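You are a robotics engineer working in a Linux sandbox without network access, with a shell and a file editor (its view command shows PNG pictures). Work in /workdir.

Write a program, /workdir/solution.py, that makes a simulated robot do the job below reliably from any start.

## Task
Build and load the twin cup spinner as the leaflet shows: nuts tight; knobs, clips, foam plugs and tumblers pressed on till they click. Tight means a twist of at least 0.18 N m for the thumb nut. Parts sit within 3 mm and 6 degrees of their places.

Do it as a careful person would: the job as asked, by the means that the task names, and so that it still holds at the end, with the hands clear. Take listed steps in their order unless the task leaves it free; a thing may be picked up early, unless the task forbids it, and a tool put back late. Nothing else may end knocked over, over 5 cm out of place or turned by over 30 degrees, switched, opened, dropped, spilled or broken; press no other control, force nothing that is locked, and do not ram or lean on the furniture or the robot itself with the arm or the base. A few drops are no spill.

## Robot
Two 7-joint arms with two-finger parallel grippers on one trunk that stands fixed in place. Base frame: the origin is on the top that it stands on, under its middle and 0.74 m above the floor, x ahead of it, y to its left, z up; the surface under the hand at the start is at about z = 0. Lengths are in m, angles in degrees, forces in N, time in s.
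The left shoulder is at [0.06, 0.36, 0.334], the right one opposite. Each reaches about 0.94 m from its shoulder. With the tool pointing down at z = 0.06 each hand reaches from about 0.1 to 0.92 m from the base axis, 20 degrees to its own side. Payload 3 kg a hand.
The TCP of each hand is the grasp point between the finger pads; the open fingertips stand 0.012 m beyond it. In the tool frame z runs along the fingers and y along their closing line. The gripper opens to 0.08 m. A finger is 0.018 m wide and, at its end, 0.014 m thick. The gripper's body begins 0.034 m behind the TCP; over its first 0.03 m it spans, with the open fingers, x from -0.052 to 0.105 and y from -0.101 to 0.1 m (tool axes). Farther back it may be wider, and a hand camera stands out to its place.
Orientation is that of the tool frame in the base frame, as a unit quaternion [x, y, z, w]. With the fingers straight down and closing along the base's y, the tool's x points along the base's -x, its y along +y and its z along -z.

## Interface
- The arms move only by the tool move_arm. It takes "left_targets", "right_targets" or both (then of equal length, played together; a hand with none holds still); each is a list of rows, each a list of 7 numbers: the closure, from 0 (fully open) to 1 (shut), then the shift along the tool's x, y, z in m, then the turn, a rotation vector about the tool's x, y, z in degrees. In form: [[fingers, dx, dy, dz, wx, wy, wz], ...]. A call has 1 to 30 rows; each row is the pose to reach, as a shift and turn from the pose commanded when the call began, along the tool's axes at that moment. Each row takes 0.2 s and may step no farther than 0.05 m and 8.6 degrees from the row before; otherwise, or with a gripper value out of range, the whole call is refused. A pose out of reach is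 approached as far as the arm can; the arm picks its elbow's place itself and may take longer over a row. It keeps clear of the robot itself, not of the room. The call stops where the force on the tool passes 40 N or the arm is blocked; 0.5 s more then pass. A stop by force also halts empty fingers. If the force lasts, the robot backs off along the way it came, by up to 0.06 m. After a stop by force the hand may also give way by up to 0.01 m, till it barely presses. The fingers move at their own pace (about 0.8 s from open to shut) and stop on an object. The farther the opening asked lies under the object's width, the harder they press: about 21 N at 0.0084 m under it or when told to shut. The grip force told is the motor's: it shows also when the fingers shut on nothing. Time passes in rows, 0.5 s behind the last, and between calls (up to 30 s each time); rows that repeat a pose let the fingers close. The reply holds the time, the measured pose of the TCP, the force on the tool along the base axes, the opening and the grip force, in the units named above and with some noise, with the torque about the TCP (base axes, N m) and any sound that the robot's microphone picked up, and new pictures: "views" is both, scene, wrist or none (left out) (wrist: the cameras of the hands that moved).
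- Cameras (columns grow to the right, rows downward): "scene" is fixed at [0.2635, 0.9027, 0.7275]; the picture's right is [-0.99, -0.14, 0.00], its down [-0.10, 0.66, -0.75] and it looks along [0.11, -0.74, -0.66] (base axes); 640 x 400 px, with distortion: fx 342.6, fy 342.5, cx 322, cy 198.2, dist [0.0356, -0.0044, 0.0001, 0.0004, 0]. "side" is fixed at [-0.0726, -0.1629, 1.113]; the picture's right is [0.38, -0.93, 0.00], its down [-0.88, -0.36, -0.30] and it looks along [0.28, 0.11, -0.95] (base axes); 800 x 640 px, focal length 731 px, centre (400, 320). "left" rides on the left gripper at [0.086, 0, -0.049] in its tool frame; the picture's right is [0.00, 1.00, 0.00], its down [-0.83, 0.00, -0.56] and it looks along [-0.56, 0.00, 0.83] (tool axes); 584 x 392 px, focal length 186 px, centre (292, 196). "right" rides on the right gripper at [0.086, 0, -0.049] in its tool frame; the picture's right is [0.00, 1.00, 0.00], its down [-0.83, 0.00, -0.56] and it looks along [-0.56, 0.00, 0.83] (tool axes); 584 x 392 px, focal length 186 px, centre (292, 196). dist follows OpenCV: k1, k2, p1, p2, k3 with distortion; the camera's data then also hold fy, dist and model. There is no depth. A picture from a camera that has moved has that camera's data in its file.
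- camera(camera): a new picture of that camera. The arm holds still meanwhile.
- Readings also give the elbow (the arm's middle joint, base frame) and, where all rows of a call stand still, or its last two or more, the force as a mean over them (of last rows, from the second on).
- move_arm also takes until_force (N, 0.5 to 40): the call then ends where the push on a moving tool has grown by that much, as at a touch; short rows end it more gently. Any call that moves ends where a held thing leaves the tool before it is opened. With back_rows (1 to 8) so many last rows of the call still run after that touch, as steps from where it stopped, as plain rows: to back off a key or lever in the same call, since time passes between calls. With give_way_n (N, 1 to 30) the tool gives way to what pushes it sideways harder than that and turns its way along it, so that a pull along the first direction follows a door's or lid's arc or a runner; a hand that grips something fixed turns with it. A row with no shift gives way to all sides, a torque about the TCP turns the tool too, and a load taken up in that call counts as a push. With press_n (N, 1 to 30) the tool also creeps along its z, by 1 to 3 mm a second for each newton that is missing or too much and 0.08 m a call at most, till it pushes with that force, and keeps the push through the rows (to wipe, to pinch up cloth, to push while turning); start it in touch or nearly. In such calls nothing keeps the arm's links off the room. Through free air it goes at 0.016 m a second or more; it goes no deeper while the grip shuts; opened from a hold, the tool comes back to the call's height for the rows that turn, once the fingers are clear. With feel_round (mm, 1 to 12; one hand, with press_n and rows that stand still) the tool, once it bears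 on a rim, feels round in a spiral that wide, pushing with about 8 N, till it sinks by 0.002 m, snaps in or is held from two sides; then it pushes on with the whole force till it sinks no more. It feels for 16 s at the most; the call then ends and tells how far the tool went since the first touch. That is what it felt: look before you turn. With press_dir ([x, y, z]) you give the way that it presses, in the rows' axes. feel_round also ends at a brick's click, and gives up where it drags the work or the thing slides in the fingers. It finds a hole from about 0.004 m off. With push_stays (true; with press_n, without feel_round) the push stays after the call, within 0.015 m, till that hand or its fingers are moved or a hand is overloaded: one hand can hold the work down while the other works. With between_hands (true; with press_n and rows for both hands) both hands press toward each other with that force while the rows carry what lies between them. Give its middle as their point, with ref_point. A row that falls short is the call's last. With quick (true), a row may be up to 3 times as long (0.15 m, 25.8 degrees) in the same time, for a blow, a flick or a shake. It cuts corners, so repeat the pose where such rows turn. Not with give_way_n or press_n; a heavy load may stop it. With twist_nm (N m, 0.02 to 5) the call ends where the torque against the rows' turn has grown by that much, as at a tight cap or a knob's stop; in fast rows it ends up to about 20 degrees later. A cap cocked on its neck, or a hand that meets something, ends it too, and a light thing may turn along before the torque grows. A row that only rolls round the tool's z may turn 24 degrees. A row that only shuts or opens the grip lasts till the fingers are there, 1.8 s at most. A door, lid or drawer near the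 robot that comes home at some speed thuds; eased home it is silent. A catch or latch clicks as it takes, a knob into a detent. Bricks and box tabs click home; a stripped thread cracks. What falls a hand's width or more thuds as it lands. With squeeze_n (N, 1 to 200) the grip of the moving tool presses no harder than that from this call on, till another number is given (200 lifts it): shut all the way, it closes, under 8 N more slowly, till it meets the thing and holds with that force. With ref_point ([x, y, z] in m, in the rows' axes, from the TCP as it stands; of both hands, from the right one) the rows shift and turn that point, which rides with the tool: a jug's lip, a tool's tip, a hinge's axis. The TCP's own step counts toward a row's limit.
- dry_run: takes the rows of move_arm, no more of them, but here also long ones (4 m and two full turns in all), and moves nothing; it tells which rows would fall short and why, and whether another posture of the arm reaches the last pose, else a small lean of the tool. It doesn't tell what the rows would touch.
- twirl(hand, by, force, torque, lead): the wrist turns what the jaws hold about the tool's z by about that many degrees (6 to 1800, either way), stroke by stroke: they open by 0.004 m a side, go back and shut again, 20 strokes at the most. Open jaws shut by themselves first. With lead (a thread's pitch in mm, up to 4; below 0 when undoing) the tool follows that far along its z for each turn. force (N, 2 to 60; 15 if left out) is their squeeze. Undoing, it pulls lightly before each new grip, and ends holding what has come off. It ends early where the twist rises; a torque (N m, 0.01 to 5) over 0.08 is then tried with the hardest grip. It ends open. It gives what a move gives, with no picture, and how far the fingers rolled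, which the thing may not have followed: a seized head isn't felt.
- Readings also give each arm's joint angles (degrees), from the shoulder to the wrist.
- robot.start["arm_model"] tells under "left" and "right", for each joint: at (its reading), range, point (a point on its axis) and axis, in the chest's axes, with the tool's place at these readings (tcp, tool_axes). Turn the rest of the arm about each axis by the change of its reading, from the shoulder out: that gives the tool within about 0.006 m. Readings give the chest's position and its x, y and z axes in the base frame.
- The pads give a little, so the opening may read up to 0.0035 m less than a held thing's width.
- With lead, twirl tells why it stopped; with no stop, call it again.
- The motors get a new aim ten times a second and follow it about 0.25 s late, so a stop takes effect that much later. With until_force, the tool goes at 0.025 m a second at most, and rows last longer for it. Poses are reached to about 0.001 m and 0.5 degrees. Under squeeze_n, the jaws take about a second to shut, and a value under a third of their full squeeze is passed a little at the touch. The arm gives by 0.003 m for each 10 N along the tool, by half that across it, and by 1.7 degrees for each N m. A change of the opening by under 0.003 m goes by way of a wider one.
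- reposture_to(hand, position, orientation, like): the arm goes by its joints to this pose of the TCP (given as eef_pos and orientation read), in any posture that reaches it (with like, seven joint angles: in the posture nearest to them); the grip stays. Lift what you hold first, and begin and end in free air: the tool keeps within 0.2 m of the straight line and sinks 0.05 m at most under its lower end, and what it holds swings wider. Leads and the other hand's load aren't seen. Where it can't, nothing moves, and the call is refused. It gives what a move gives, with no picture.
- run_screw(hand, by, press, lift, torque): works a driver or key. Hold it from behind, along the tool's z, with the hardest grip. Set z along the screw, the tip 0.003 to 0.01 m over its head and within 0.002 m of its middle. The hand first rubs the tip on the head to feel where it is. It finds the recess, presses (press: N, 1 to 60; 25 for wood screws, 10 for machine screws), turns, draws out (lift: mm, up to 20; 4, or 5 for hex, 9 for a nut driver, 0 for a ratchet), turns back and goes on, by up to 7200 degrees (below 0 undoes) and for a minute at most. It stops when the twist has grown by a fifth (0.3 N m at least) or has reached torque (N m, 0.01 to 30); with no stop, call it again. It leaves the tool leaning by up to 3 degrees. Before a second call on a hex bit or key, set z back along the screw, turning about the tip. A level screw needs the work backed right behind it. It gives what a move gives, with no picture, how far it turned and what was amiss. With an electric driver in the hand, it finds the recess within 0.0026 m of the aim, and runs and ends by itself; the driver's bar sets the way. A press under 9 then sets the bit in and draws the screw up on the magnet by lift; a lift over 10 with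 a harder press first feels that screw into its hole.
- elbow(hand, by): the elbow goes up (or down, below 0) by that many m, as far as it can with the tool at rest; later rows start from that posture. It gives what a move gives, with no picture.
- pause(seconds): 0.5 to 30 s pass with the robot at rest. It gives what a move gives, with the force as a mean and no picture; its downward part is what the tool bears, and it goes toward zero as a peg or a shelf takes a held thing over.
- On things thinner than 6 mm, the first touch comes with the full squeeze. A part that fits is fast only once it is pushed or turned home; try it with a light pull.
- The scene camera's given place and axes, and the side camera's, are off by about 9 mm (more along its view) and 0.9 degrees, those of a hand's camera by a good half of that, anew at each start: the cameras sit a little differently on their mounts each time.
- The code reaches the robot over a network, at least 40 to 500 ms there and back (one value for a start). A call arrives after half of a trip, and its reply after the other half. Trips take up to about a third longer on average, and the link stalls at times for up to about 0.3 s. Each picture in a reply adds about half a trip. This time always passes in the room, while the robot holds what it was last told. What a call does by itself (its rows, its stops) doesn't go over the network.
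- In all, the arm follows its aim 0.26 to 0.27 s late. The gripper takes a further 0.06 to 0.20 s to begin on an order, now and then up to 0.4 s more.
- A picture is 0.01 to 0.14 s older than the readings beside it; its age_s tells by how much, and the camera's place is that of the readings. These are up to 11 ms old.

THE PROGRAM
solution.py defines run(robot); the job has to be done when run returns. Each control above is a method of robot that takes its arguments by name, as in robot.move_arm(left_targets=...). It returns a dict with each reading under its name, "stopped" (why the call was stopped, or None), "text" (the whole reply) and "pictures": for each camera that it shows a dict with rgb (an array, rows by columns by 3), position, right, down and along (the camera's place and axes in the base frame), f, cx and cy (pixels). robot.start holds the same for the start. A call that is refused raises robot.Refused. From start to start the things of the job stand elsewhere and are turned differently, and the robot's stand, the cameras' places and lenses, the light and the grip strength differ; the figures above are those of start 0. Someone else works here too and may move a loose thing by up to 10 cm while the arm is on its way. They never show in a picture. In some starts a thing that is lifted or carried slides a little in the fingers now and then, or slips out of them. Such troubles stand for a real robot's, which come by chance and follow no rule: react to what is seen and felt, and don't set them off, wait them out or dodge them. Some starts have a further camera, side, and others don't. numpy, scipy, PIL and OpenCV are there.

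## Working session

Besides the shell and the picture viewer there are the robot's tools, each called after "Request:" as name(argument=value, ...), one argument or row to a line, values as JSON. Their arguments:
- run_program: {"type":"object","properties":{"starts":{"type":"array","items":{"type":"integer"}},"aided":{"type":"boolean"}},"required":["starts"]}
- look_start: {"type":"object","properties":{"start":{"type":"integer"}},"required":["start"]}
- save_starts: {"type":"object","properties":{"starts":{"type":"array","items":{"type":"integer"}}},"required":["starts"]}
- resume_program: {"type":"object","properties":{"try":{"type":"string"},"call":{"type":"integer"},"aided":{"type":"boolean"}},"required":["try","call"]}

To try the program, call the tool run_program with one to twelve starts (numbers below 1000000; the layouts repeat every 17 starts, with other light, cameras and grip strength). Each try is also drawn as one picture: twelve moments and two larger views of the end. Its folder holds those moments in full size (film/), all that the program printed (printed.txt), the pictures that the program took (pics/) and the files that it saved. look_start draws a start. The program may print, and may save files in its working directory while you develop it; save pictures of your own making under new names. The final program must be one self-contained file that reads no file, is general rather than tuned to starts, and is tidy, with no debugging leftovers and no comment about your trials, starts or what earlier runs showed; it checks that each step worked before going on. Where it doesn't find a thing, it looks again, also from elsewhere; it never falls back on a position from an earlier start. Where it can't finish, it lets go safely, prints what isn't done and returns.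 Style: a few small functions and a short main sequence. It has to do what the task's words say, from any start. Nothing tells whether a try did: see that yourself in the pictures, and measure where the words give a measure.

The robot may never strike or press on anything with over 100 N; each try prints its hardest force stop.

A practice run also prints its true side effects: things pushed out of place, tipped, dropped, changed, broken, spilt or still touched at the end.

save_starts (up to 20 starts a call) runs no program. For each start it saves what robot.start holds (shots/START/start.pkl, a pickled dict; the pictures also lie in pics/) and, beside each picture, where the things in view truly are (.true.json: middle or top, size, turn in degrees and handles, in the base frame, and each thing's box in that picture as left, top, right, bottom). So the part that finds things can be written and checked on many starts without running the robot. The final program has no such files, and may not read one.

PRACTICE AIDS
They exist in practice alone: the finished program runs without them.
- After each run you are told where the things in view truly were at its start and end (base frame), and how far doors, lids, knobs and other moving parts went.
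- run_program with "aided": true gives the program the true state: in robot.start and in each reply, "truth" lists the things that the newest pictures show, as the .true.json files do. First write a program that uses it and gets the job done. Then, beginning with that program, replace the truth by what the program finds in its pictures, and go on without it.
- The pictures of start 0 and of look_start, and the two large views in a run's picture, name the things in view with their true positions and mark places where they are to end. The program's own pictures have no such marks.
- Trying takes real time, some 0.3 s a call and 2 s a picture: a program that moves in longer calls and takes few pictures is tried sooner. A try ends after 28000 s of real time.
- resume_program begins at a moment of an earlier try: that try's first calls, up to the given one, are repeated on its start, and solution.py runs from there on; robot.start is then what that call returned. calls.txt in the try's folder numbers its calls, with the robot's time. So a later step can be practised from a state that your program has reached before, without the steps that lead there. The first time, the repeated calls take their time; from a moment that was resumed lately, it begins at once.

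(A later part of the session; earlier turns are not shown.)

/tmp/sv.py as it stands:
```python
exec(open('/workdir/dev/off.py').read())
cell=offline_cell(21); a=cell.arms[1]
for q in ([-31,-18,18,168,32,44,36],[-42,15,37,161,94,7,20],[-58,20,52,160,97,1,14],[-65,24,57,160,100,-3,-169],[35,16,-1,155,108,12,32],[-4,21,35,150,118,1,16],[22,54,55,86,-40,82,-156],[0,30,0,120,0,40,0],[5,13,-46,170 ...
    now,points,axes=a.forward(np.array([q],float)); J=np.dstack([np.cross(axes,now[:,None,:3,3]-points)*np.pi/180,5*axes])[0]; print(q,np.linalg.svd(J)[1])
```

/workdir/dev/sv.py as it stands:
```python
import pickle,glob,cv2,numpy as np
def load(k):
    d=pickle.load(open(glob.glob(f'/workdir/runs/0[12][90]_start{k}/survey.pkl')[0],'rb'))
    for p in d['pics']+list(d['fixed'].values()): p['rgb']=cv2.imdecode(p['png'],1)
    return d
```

Request:
run_program(
  starts=[119,120,121,124,125,133,135],
)

```text
start 119: the program ran to its end; ended at 2404 s after 1255 calls; force stops 0; side effects: none; picture: runs/050_start119/film.png
truly, at the start (base frame, m): spinner base plate middle [0.29, 0.096, 0.01], turned -97.0 degrees; support bridge middle [0.272, 0.49, 0.021], turned -97.0 degrees; spinner motor middle [0.209, 0.377, 0.048], turned -98.0 degrees; bearing saddle middle [0.471, 0.436, 0.015], turned -81.0 degrees; drip tray middle [0.165, -0.223, 0.008], turned -94.0 degrees; pink collar arm middle [0.411, -0.25, 0.027], turned 178.0 degrees; spinner motor middle [0.323, 0.382, 0.048], turned -73.0 degrees; bearing saddle middle [0.549, 0.403, 0.015], turned -91.0 degrees; drip tray middle [0.3, -0.225, 0.008], turned -77.0 degrees; green collar arm middle [0.469, -0.252, 0.027], turned -2.0 degrees; speed knob middle [0.395, 0.336, 0.009],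 turned -102.0 degrees; keeper clip middle [0.492, 0.333, 0.027], turned -70.0 degrees; pink foam plug middle [0.248, -0.354, 0.064], turned -84.0 degrees; black skinny tumbler middle [0.343, -0.444, 0.065], turned -110.0 degrees; speed knob middle [0.392, 0.429, 0.009], turned -91.0 degrees; keeper clip middle [0.477, 0.392, 0.027], turned -85.0 degrees
truly, at the end (base frame, m): spinner base plate middle [0.317, 0.132, 0.01], turned -98.0 degrees; support bridge middle [0.32, 0.147, 0.028], turned 82.0 degrees; spinner motor middle [0.275, 0.263, 0.055], turned -98.0 degrees; bearing saddle middle [0.379, 0.138, 0.056], turned 82.0 degrees; drip tray middle [0.245, 0.041, 0.015], turned 82.0 degrees; pink collar arm middle [0.258, 0.139, 0.068], turned 82.0 degrees; spinner motor middle [0.395, 0.246, 0.055], turned -98.0 degrees; bearing saddle middle [0.261, 0.156, 0.056], turned 82.0 degrees; drip tray middle [0.363, 0.025, 0.015], turned -98.0 degrees; green collar arm middle [0.377, 0.122, 0.068], turned 82.0 degrees; speed knob middle [0.393, 0.232, 0.102], turned -95.0 degrees; keeper clip middle [0.261, 0.156, 0.062], turned 82.0 degrees; pink foam plug middle [0.247, 0.056, 0.067], turned -7.0 degrees; black skinny tumbler middle [0.245, 0.045, 0.067], turned -4.0 degrees; speed knob middle [0.273, 0.249, 0.102], turned 141.0 degrees; keeper clip middle [0.38, 0.138, 0.062], turned -98.0 degrees
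step 20 cpu 180 MB 335 | 20@1253 The spinner is built and loaded.

start 120: the program ran to its end; ended at 2338 s after 1166 calls; force stops 1, the hardest at 40 N; side effects: none; picture: runs/050_start120/film.png
truly, at the start (base frame, m): spinner base plate middle [0.288, 0.081, 0.01], turned -76.0 degrees; support bridge middle [0.31, 0.501, 0.021], turned -86.0 degrees; spinner motor middle [0.218, 0.377, 0.048], turned -62.0 degrees; bearing saddle middle [0.469, 0.437, 0.015], turned -106.0 degrees; drip tray middle [0.183, -0.233, 0.008], turned -109.0 degrees; pink collar arm middle [0.446, -0.23, 0.027], turned -178.0 degrees; spinner motor middle [0.321, 0.4, 0.048], turned -89.0 degrees; bearing saddle middle [0.485, 0.503, 0.015], turned -115.0 degrees; drip tray middle [0.325, -0.228, 0.008], turned -80.0 degrees; green collar arm middle [0.504, -0.228, 0.027], turned 2.0 degrees; speed knob middle [0.482, 0.2, 0.009], turned -110.0 degrees; keeper clip middle [0.483, 0.313, 0.027], turned -87.0 degrees; pink foam plug middle [0.247, -0.373, 0.064], turned -128.0 degrees; black skinny tumbler middle [0.333, -0.444, 0.065], turned -108.0 degrees; speed knob middle [0.4, 0.394, 0.009], turned -102.0 degrees; keeper clip middle [0.513, 0.379, 0.027], turned -129.0 degrees
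truly, at the end (base frame, m): spinner base plate middle [0.364, 0.052, 0.01], turned -88.0 degrees; support bridge middle [0.364, 0.067, 0.028], turned 91.0 degrees; spinner motor middle [0.301, 0.174, 0.055], turned -88.0 degrees; bearing saddle middle [0.304, 0.066, 0.056], turned 92.0 degrees; drip tray middle [0.307, -0.049, 0.015], turned 92.0 degrees; pink collar arm middle [0.304, 0.049, 0.068], turned 92.0 degrees; spinner motor middle [0.42, 0.178, 0.055], turned -88.0 degrees; bearing saddle middle [0.424, 0.069, 0.056], turned 91.0 degrees; drip tray middle [0.428, -0.046, 0.015], turned -88.0 degrees; green collar arm middle [0.424, 0.053, 0.068], turned 92.0 degrees; speed knob middle [0.301, 0.16, 0.102], turned -95.0 degrees; keeper clip middle [0.304, 0.066, 0.062], turned 91.0 degrees; pink foam plug middle [0.307, -0.034, 0.067], turned 177.0 degrees; black skinny tumbler middle [0.307, -0.045, 0.067], turned 5.0 degrees; speed knob middle [0.421, 0.164, 0.102], turned -87.0 degrees; keeper clip middle [0.424, 0.069, 0.062], turned 91.0 degrees
step 20 cpu 197 MB 349 | 0@62 right hand met something | 17@1056 slid green plug [-0.8  0.   0.8] 0.7 was 0.45 | 20@1163 The spinner is built and loaded.

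start 121: the program ran to its end; ended at 3090 s after 1492 calls; force stops 0; side effects: none; picture: runs/050_start121/film.png
truly, at the start (base frame, m): spinner base plate middle [0.354, -0.407, 0.01], turned -90.0 degrees; support bridge middle [0.193, 0.001, 0.021], turned -91.0 degrees; spinner motor middle [0.18, -0.185, 0.048], turned -68.0 degrees; bearing saddle middle [0.505, -0.021, 0.015], turned -94.0 degrees; drip tray middle [0.122, -0.699, 0.008], turned -77.0 degrees; pink collar arm middle [0.451, -0.744, 0.027], turned 176.0 degrees; spinner motor middle [0.353, -0.127, 0.048], turned -86.0 degrees; bearing saddle middle [0.486, 0.035, 0.015], turned -93.0 degrees; drip tray middle [0.265, -0.72, 0.008], turned -75.0 degrees; green collar arm middle [0.509, -0.748, 0.027], turned -4.0 degrees; speed knob middle [0.291, -0.129, 0.009], turned -58.0 degrees; keeper clip middle [0.511, -0.165, 0.027], turned -99.0 degrees; pink foam plug middle [0.166, -0.826, 0.064], turned -65.0 degrees; black skinny tumbler middle [0.224, -0.938, 0.065], turned -120.0 degrees; speed knob middle [0.425, -0.124, 0.009], turned -114.0 degrees; keeper clip middle [0.597, -0.148, 0.027], turned -74.0 degrees
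truly, at the end (base frame, m): spinner base plate middle [0.341, -0.409, 0.01], turned -87.0 degrees; support bridge middle [0.339, -0.394, 0.028], turned -87.0 degrees; spinner motor middle [0.393, -0.282, 0.055], turned -87.0 degrees; bearing saddle middle [0.279, -0.398, 0.056], turned -87.0 degrees; drip tray middle [0.287, -0.512, 0.015], turned 93.0 degrees; pink collar arm middle [0.281, -0.415, 0.068], turned 93.0 degrees; spinner motor middle [0.274, -0.29, 0.055], turned -87.0 degrees; bearing saddle middle [0.4, -0.391, 0.056], turned 93.0 degrees; drip tray middle [0.407, -0.506, 0.015], turned -86.0 degrees; green collar arm middle [0.401, -0.407, 0.068], turned 93.0 degrees; speed knob middle [0.394, -0.296, 0.102], turned -70.0 degrees; keeper clip middle [0.399, -0.39, 0.062], turned 93.0 degrees; pink foam plug middle [0.285, -0.498, 0.067], turned -177.0 degrees; black skinny tumbler middle [0.286, -0.509, 0.067], turned 5.0 degrees; speed knob middle [0.274, -0.304, 0.102], turned -155.0 degrees; keeper clip middle [0.28, -0.397, 0.062], turned -87.0 degrees
step 20 cpu 381 MB 359 | ): the held thing left the tool; the commanded pose is now the measured one | 6@565 right hand met something | 6@600 right arm fell short | 9@1030 saddle is not where it was | 12@1157 right arm stopped: stopped in row 7 (right hand): the held thing left the tool; the commanded pose is now the measured one | 16@1355 slid clip [ 0.   0.  -1.6] -0.8 was 0.35 | 20@1487 The spinner is built and loaded.

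start 124: the program ran to its end; ended at 2502 s after 1208 calls; force stops 0; side effects: none; picture: runs/050_start124/film.png
truly, at the start (base frame, m): spinner base plate middle [0.348, -0.414, 0.01], turned -76.0 degrees; support bridge middle [0.285, -0.008, 0.021], turned -80.0 degrees; spinner motor middle [0.184, -0.116, 0.048], turned -100.0 degrees; bearing saddle middle [0.428, -0.039, 0.015], turned -93.0 degrees; drip tray middle [0.146, -0.671, 0.008], turned -82.0 degrees; pink collar arm middle [0.413, -0.744, 0.027], turned 176.0 degrees; spinner motor middle [0.346, -0.119, 0.048], turned -93.0 degrees; bearing saddle middle [0.544, 0.03, 0.015], turned -91.0 degrees; drip tray middle [0.256, -0.715, 0.008], turned -109.0 degrees; green collar arm middle [0.471, -0.748, 0.027], turned -4.0 degrees; speed knob middle [0.438, -0.17, 0.009], turned -89.0 degrees; keeper clip middle [0.527, -0.166, 0.027], turned -61.0 degrees; pink foam plug middle [0.168, -0.873, 0.064], turned -57.0 degrees; black skinny tumbler middle [0.435, -0.974, 0.065], turned -112.0 degrees; speed knob middle [0.412, -0.099, 0.009], turned -78.0 degrees; keeper clip middle [0.514, -0.09, 0.027], turned -103.0 degrees
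truly, at the end (base frame, m): spinner base plate middle [0.344, -0.397, 0.01], turned -80.0 degrees; support bridge middle [0.341, -0.382, 0.028], turned 99.0 degrees; spinner motor middle [0.382, -0.266, 0.055], turned -80.0 degrees; bearing saddle middle [0.282, -0.392, 0.056], turned -81.0 degrees; drip tray middle [0.301, -0.505, 0.015], turned -80.0 degrees; pink collar arm middle [0.285, -0.407, 0.068], turned 99.0 degrees; spinner motor middle [0.264, -0.284, 0.055], turned -80.0 degrees; bearing saddle middle [0.4, -0.373, 0.056], turned 100.0 degrees; drip tray middle [0.42, -0.486, 0.015], turned -81.0 degrees; green collar arm middle [0.404, -0.389, 0.068], turned 100.0 degrees; speed knob middle [0.385, -0.279, 0.102], turned -66.0 degrees; keeper clip middle [0.282, -0.392, 0.062], turned -82.0 degrees; pink foam plug middle [0.298, -0.489, 0.067], turned 9.0 degrees; black skinny tumbler middle [0.3, -0.501, 0.067], turned -171.0 degrees; speed knob middle [0.266, -0.298, 0.102], turned -83.0 degrees; keeper clip middle [0.4, -0.372, 0.062], turned 99.0 degrees
step 20 cpu 203 MB 336 | 16@1075 slid clip [ 0.8  0.  -2.4] -0.7 was 0.25 | 16@1079 slid clip [0.  0.  0.8] 0.7 was 0.39 | 20@1207 The spinner is built and loaded.

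start 125: the program ran to its end; ended at 3545 s after 1745 calls; force stops 0; side effects: none; picture: runs/050_start125/film.png
truly, at the start (base frame, m): spinner base plate middle [0.25, -0.381, 0.01], turned -98.0 degrees; support bridge middle [0.251, 0.046, 0.021], turned -100.0 degrees; spinner motor middle [0.121, -0.064, 0.048], turned -106.0 degrees; bearing saddle middle [0.41, 0.017, 0.015], turned -99.0 degrees; drip tray middle [0.208, -0.674, 0.008], turned -90.0 degrees; pink collar arm middle [0.358, -0.699, 0.027], turned -176.0 degrees; spinner motor middle [0.277, -0.059, 0.048], turned -93.0 degrees; bearing saddle middle [0.395, 0.08, 0.015], turned -95.0 degrees; drip tray middle [0.29, -0.67, 0.008], turned -90.0 degrees; green collar arm middle [0.417, -0.695, 0.027], turned 4.0 degrees; speed knob middle [0.423, -0.114, 0.009], turned -99.0 degrees; keeper clip middle [0.422, -0.169, 0.027], turned -89.0 degrees; pink foam plug middle [0.087, -0.695, 0.064], turned -88.0 degrees; black skinny tumbler middle [0.368, -0.918, 0.065], turned -93.0 degrees; speed knob middle [0.405, -0.026, 0.009], turned -79.0 degrees; keeper clip middle [0.481, -0.098, 0.027], turned -88.0 degrees
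truly, at the end (base frame, m): spinner base plate middle [0.307, -0.398, 0.01], turned -93.0 degrees; support bridge middle [0.308, -0.383, 0.028], turned -93.0 degrees; spinner motor middle [0.254, -0.271, 0.055], turned -93.0 degrees; bearing saddle middle [0.368, -0.387, 0.056], turned 87.0 degrees; drip tray middle [0.243, -0.496, 0.015], turned 87.0 degrees; pink collar arm middle [0.247, -0.396, 0.068], turned 87.0 degrees; spinner motor middle [0.374, -0.278, 0.055], turned -93.0 degrees; bearing saddle middle [0.248, -0.38, 0.056], turned -92.0 degrees; drip tray middle [0.362, -0.5, 0.015], turned -93.0 degrees; green collar arm middle [0.367, -0.403, 0.068], turned 87.0 degrees; speed knob middle [0.253, -0.285, 0.102], turned -178.0 degrees; keeper clip middle [0.248, -0.38, 0.062], turned 88.0 degrees; pink foam plug middle [0.243, -0.479, 0.067], turned 178.0 degrees; black skinny tumbler middle [0.243, -0.49, 0.067], turned 140.0 degrees; speed knob middle [0.373, -0.292, 0.102], turned -145.0 degrees; keeper clip middle [0.368, -0.387, 0.062], turned -92.0 degrees
step 20 cpu 309 MB 350 | 3@277 bridge is not where it was | 5@574 left hand met something | 16@1544 right arm took another posture | 16@1558 right arm took another posture | 19@1672 slid white tumbler [-2.4  0.   0.8] 0.0 was 0.47 | 20@1722 The spinner is built and loaded.

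start 133: the program ran to its end; ended at 2271 s after 1153 calls; force stops 0; side effects: none; picture: runs/050_start133/film.png
truly, at the start (base frame, m): spinner base plate middle [0.291, -0.273, 0.01], turned -78.0 degrees; support bridge middle [0.237, 0.158, 0.021], turned -94.0 degrees; spinner motor middle [0.147, 0.047, 0.048], turned -75.0 degrees; bearing saddle middle [0.53, 0.009, 0.015], turned -91.0 degrees; drip tray middle [0.181, -0.59, 0.008], turned -85.0 degrees; pink collar arm middle [0.383, -0.58, 0.027], turned 177.0 degrees; spinner motor middle [0.276, 0.028, 0.048], turned -75.0 degrees; bearing saddle middle [0.489, 0.179, 0.015], turned -78.0 degrees; drip tray middle [0.274, -0.584, 0.008], turned -101.0 degrees; green collar arm middle [0.441, -0.584, 0.027], turned -3.0 degrees; speed knob middle [0.398, -0.016, 0.009], turned -86.0 degrees; keeper clip middle [0.45, -0.017, 0.027], turned -101.0 degrees; pink foam plug middle [0.117, -0.726, 0.064], turned -94.0 degrees; black skinny tumbler middle [0.257, -0.812, 0.065], turned -112.0 degrees; speed knob middle [0.353, -0.015, 0.009], turned -105.0 degrees; keeper clip middle [0.432, 0.066, 0.027], turned -74.0 degrees
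truly, at the end (base frame, m): spinner base plate middle [0.311, -0.284, 0.01], turned -84.0 degrees; support bridge middle [0.309, -0.268, 0.028], turned -84.0 degrees; spinner motor middle [0.239, -0.166, 0.055], turned -84.0 degrees; bearing saddle middle [0.25, -0.275, 0.056], turned -84.0 degrees; drip tray middle [0.262, -0.389, 0.015], turned -84.0 degrees; pink collar arm middle [0.252, -0.29, 0.068], turned 95.0 degrees; spinner motor middle [0.358, -0.154, 0.055], turned -85.0 degrees; bearing saddle middle [0.369, -0.263, 0.056], turned -84.0 degrees; drip tray middle [0.381, -0.377, 0.015], turned 96.0 degrees; green collar arm middle [0.37, -0.278, 0.068], turned 96.0 degrees; speed knob middle [0.36, -0.168, 0.102], turned -95.0 degrees; keeper clip middle [0.249, -0.274, 0.062], turned -84.0 degrees; pink foam plug middle [0.26, -0.373, 0.067], turned -174.0 degrees; black skinny tumbler middle [0.261, -0.384, 0.067], turned 176.0 degrees; speed knob middle [0.24, -0.18, 0.102], turned -129.0 degrees; keeper clip middle [0.369, -0.262, 0.062], turned -84.0 degrees
step 20 cpu 195 MB 355 | 5@285 slid nut [-1.6  0.   3.2] -2.3 was 0.29 | 20@1150 The spinner is built and loaded.

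start 135: the program ran to its end; ended at 2304 s after 1143 calls; force stops 0; side effects: none; picture: runs/050_start135/film.png
truly, at the start (base frame, m): spinner base plate middle [0.363, -0.219, 0.01], turned -83.0 degrees; support bridge middle [0.212, 0.203, 0.021], turned -98.0 degrees; spinner motor middle [0.215, 0.089, 0.048], turned -68.0 degrees; bearing saddle middle [0.511, 0.17, 0.015], turned -100.0 degrees; drip tray middle [0.206, -0.525, 0.008], turned -80.0 degrees; pink collar arm middle [0.454, -0.54, 0.027], turned 168.0 degrees; spinner motor middle [0.349, 0.095, 0.048], turned -81.0 degrees; bearing saddle middle [0.549, 0.231, 0.015], turned -70.0 degrees; drip tray middle [0.313, -0.514, 0.008], turned -77.0 degrees; green collar arm middle [0.511, -0.553, 0.027], turned -12.0 degrees; speed knob middle [0.42, 0.035, 0.009], turned -96.0 degrees; keeper clip middle [0.478, 0.033, 0.027], turned -83.0 degrees; pink foam plug middle [0.233, -0.676, 0.064], turned -111.0 degrees; black skinny tumbler middle [0.341, -0.731, 0.065], turned -122.0 degrees; speed knob middle [0.535, 0.026, 0.009], turned -118.0 degrees; keeper clip middle [0.47, 0.12, 0.027], turned -100.0 degrees
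truly, at the end (base frame, m): spinner base plate middle [0.35, -0.22, 0.01], turned -82.0 degrees; support bridge middle [0.348, -0.205, 0.028], turned -82.0 degrees; spinner motor middle [0.273, -0.107, 0.055], turned -82.0 degrees; bearing saddle middle [0.289, -0.214, 0.056], turned 99.0 degrees; drip tray middle [0.307, -0.329, 0.015], turned 98.0 degrees; pink collar arm middle [0.292, -0.231, 0.068], turned 95.0 degrees; spinner motor middle [0.391, -0.089, 0.055], turned -82.0 degrees; bearing saddle middle [0.407, -0.196, 0.056], turned -82.0 degrees; drip tray middle [0.424, -0.309, 0.015], turned -82.0 degrees; green collar arm middle [0.41, -0.213, 0.068], turned 99.0 degrees; speed knob middle [0.393, -0.103, 0.102], turned -90.0 degrees; keeper clip middle [0.407, -0.196, 0.062], turned -81.0 degrees; pink foam plug middle [0.305, -0.313, 0.067], turned 9.0 degrees; black skinny tumbler middle [0.307, -0.324, 0.067], turned 170.0 degrees; speed knob middle [0.275, -0.121, 0.102], turned -126.0 degrees; keeper clip middle [0.289, -0.214, 0.062], turned -81.0 degrees
step 20 cpu 181 MB 353 | 20@1141 The spinner is built and loaded.
```

```bash
cd /workdir; python dev/sum.py runs/050_start*/ 2>/dev/null | cut -c1-170; ls runs/050_start121 runs/050_start121/film | head -70 | tr '\n' ' '; for s in 119 120 121 124 125 133 135; do echo; echo $s $(grep -o 'cinch True [0-9]* [0-9.]*' runs/050_start$s/log.txt | awk '{print $4}') clicks $(grep -c 'CLICK' runs/050_start$s/log.txt); done
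```

```text
   20 black tumbler @1219: DONE

   0 make_room @54: touch
   17 green plug @1039: s
   20 black tumbler @1131: DONE

   1 motor @85: SLIP set notthere
   2 motor @185: SLIP
   6 tighten @559: touch short
   9 saddle @1025: notthere
   12 tray @1128: set SLIP
   16 clip @1316: set s
   20 black tumbler @1458: DONE

   16 clip @1037: set sx2
   20 black tumbler @1177: DONE

   3 bridge @269: notthere
   5 tighten @568: touch
   16 clip @1501: set posturex2 set
   19 white tumbler @1660: s
   20 black tumbler @1691: DONE

   5 nut @270: s
   20 black tumbler @1113: DONE

   20 black tumbler @1103: DONE
runs/050_start121: calls.txt film film.png log.txt looks.pkl pics printed.txt solution.py state_00.pkl state_01.pkl state_02.pkl state_03.pkl state_04.pkl state_04t.pkl state_05.pkl state_05t.pkl state_06.pkl state_06t.pkl state_07.pkl state_08.pkl state_09.pkl state_10.pkl state_11.pkl state_12.pkl state_13.pkl state_14.pkl state_15.pkl state_16.pkl state_17.pkl state_18.pkl state_19.pkl state_20.pkl  runs/050_start121/film: 00_0s.png 01_56s.png 02_148s.png 03_260s.png 04_438s.png 05_715s.png 06_1149s.png 07_1413s.png 08_1739s.png 09_2140s.png 10_2637s.png 11_3090s.png 
119 0.39 0.28 0.24 clicks 8

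120 0.41 0.52 0.35 clicks 8

121 0.26 0.33 0.47 clicks 8

124 0.3 0.34 0.32 clicks 8

125 0.33 0.27 0.31 clicks 8

133 0.36 0.32 0.34 clicks 8

135 0.28 0.24 0.25 clicks 8
```

View /workdir/runs/050_start121/film.png

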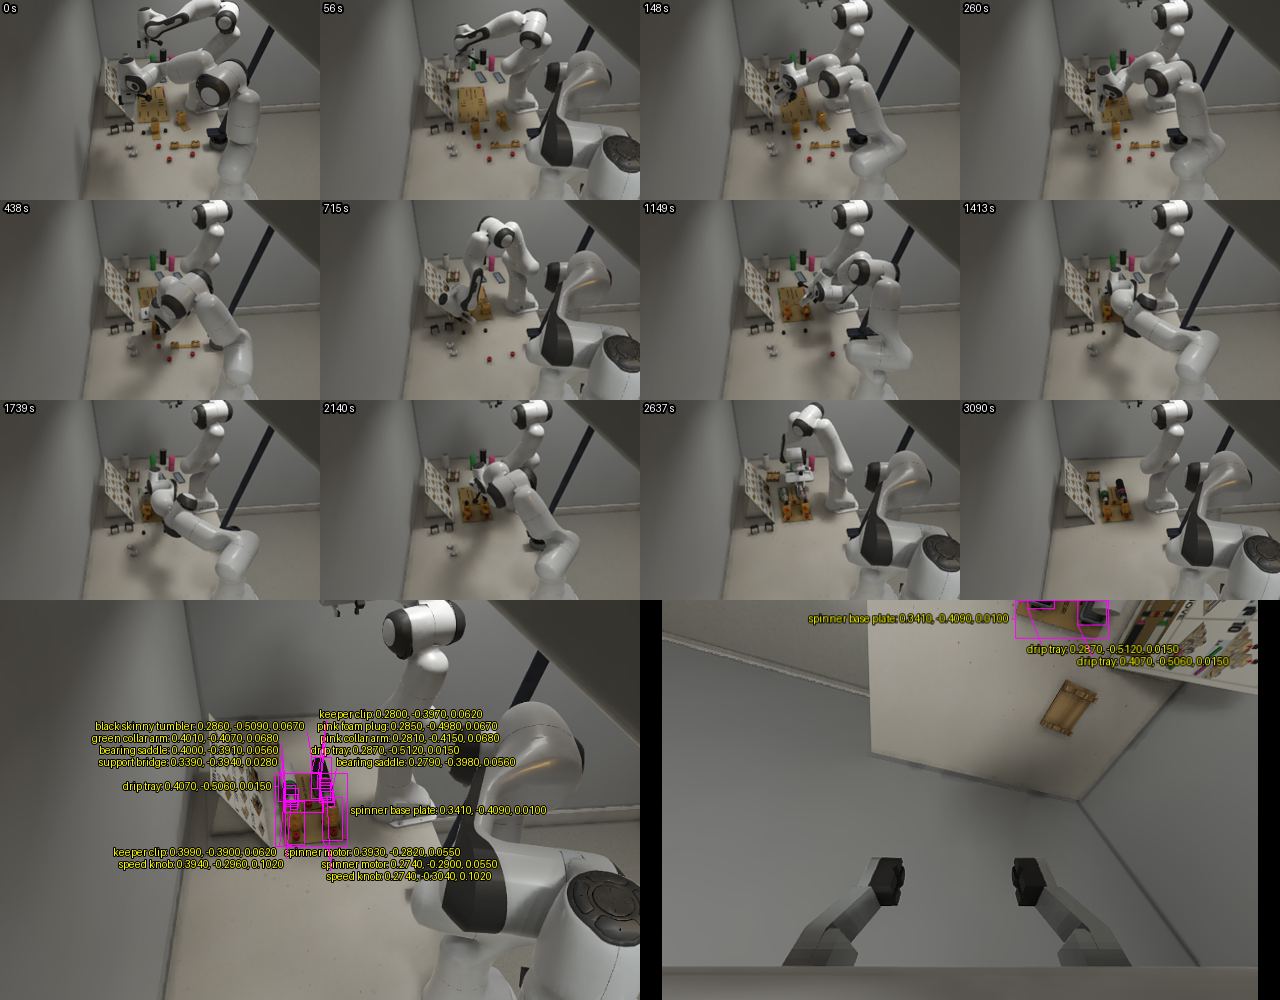

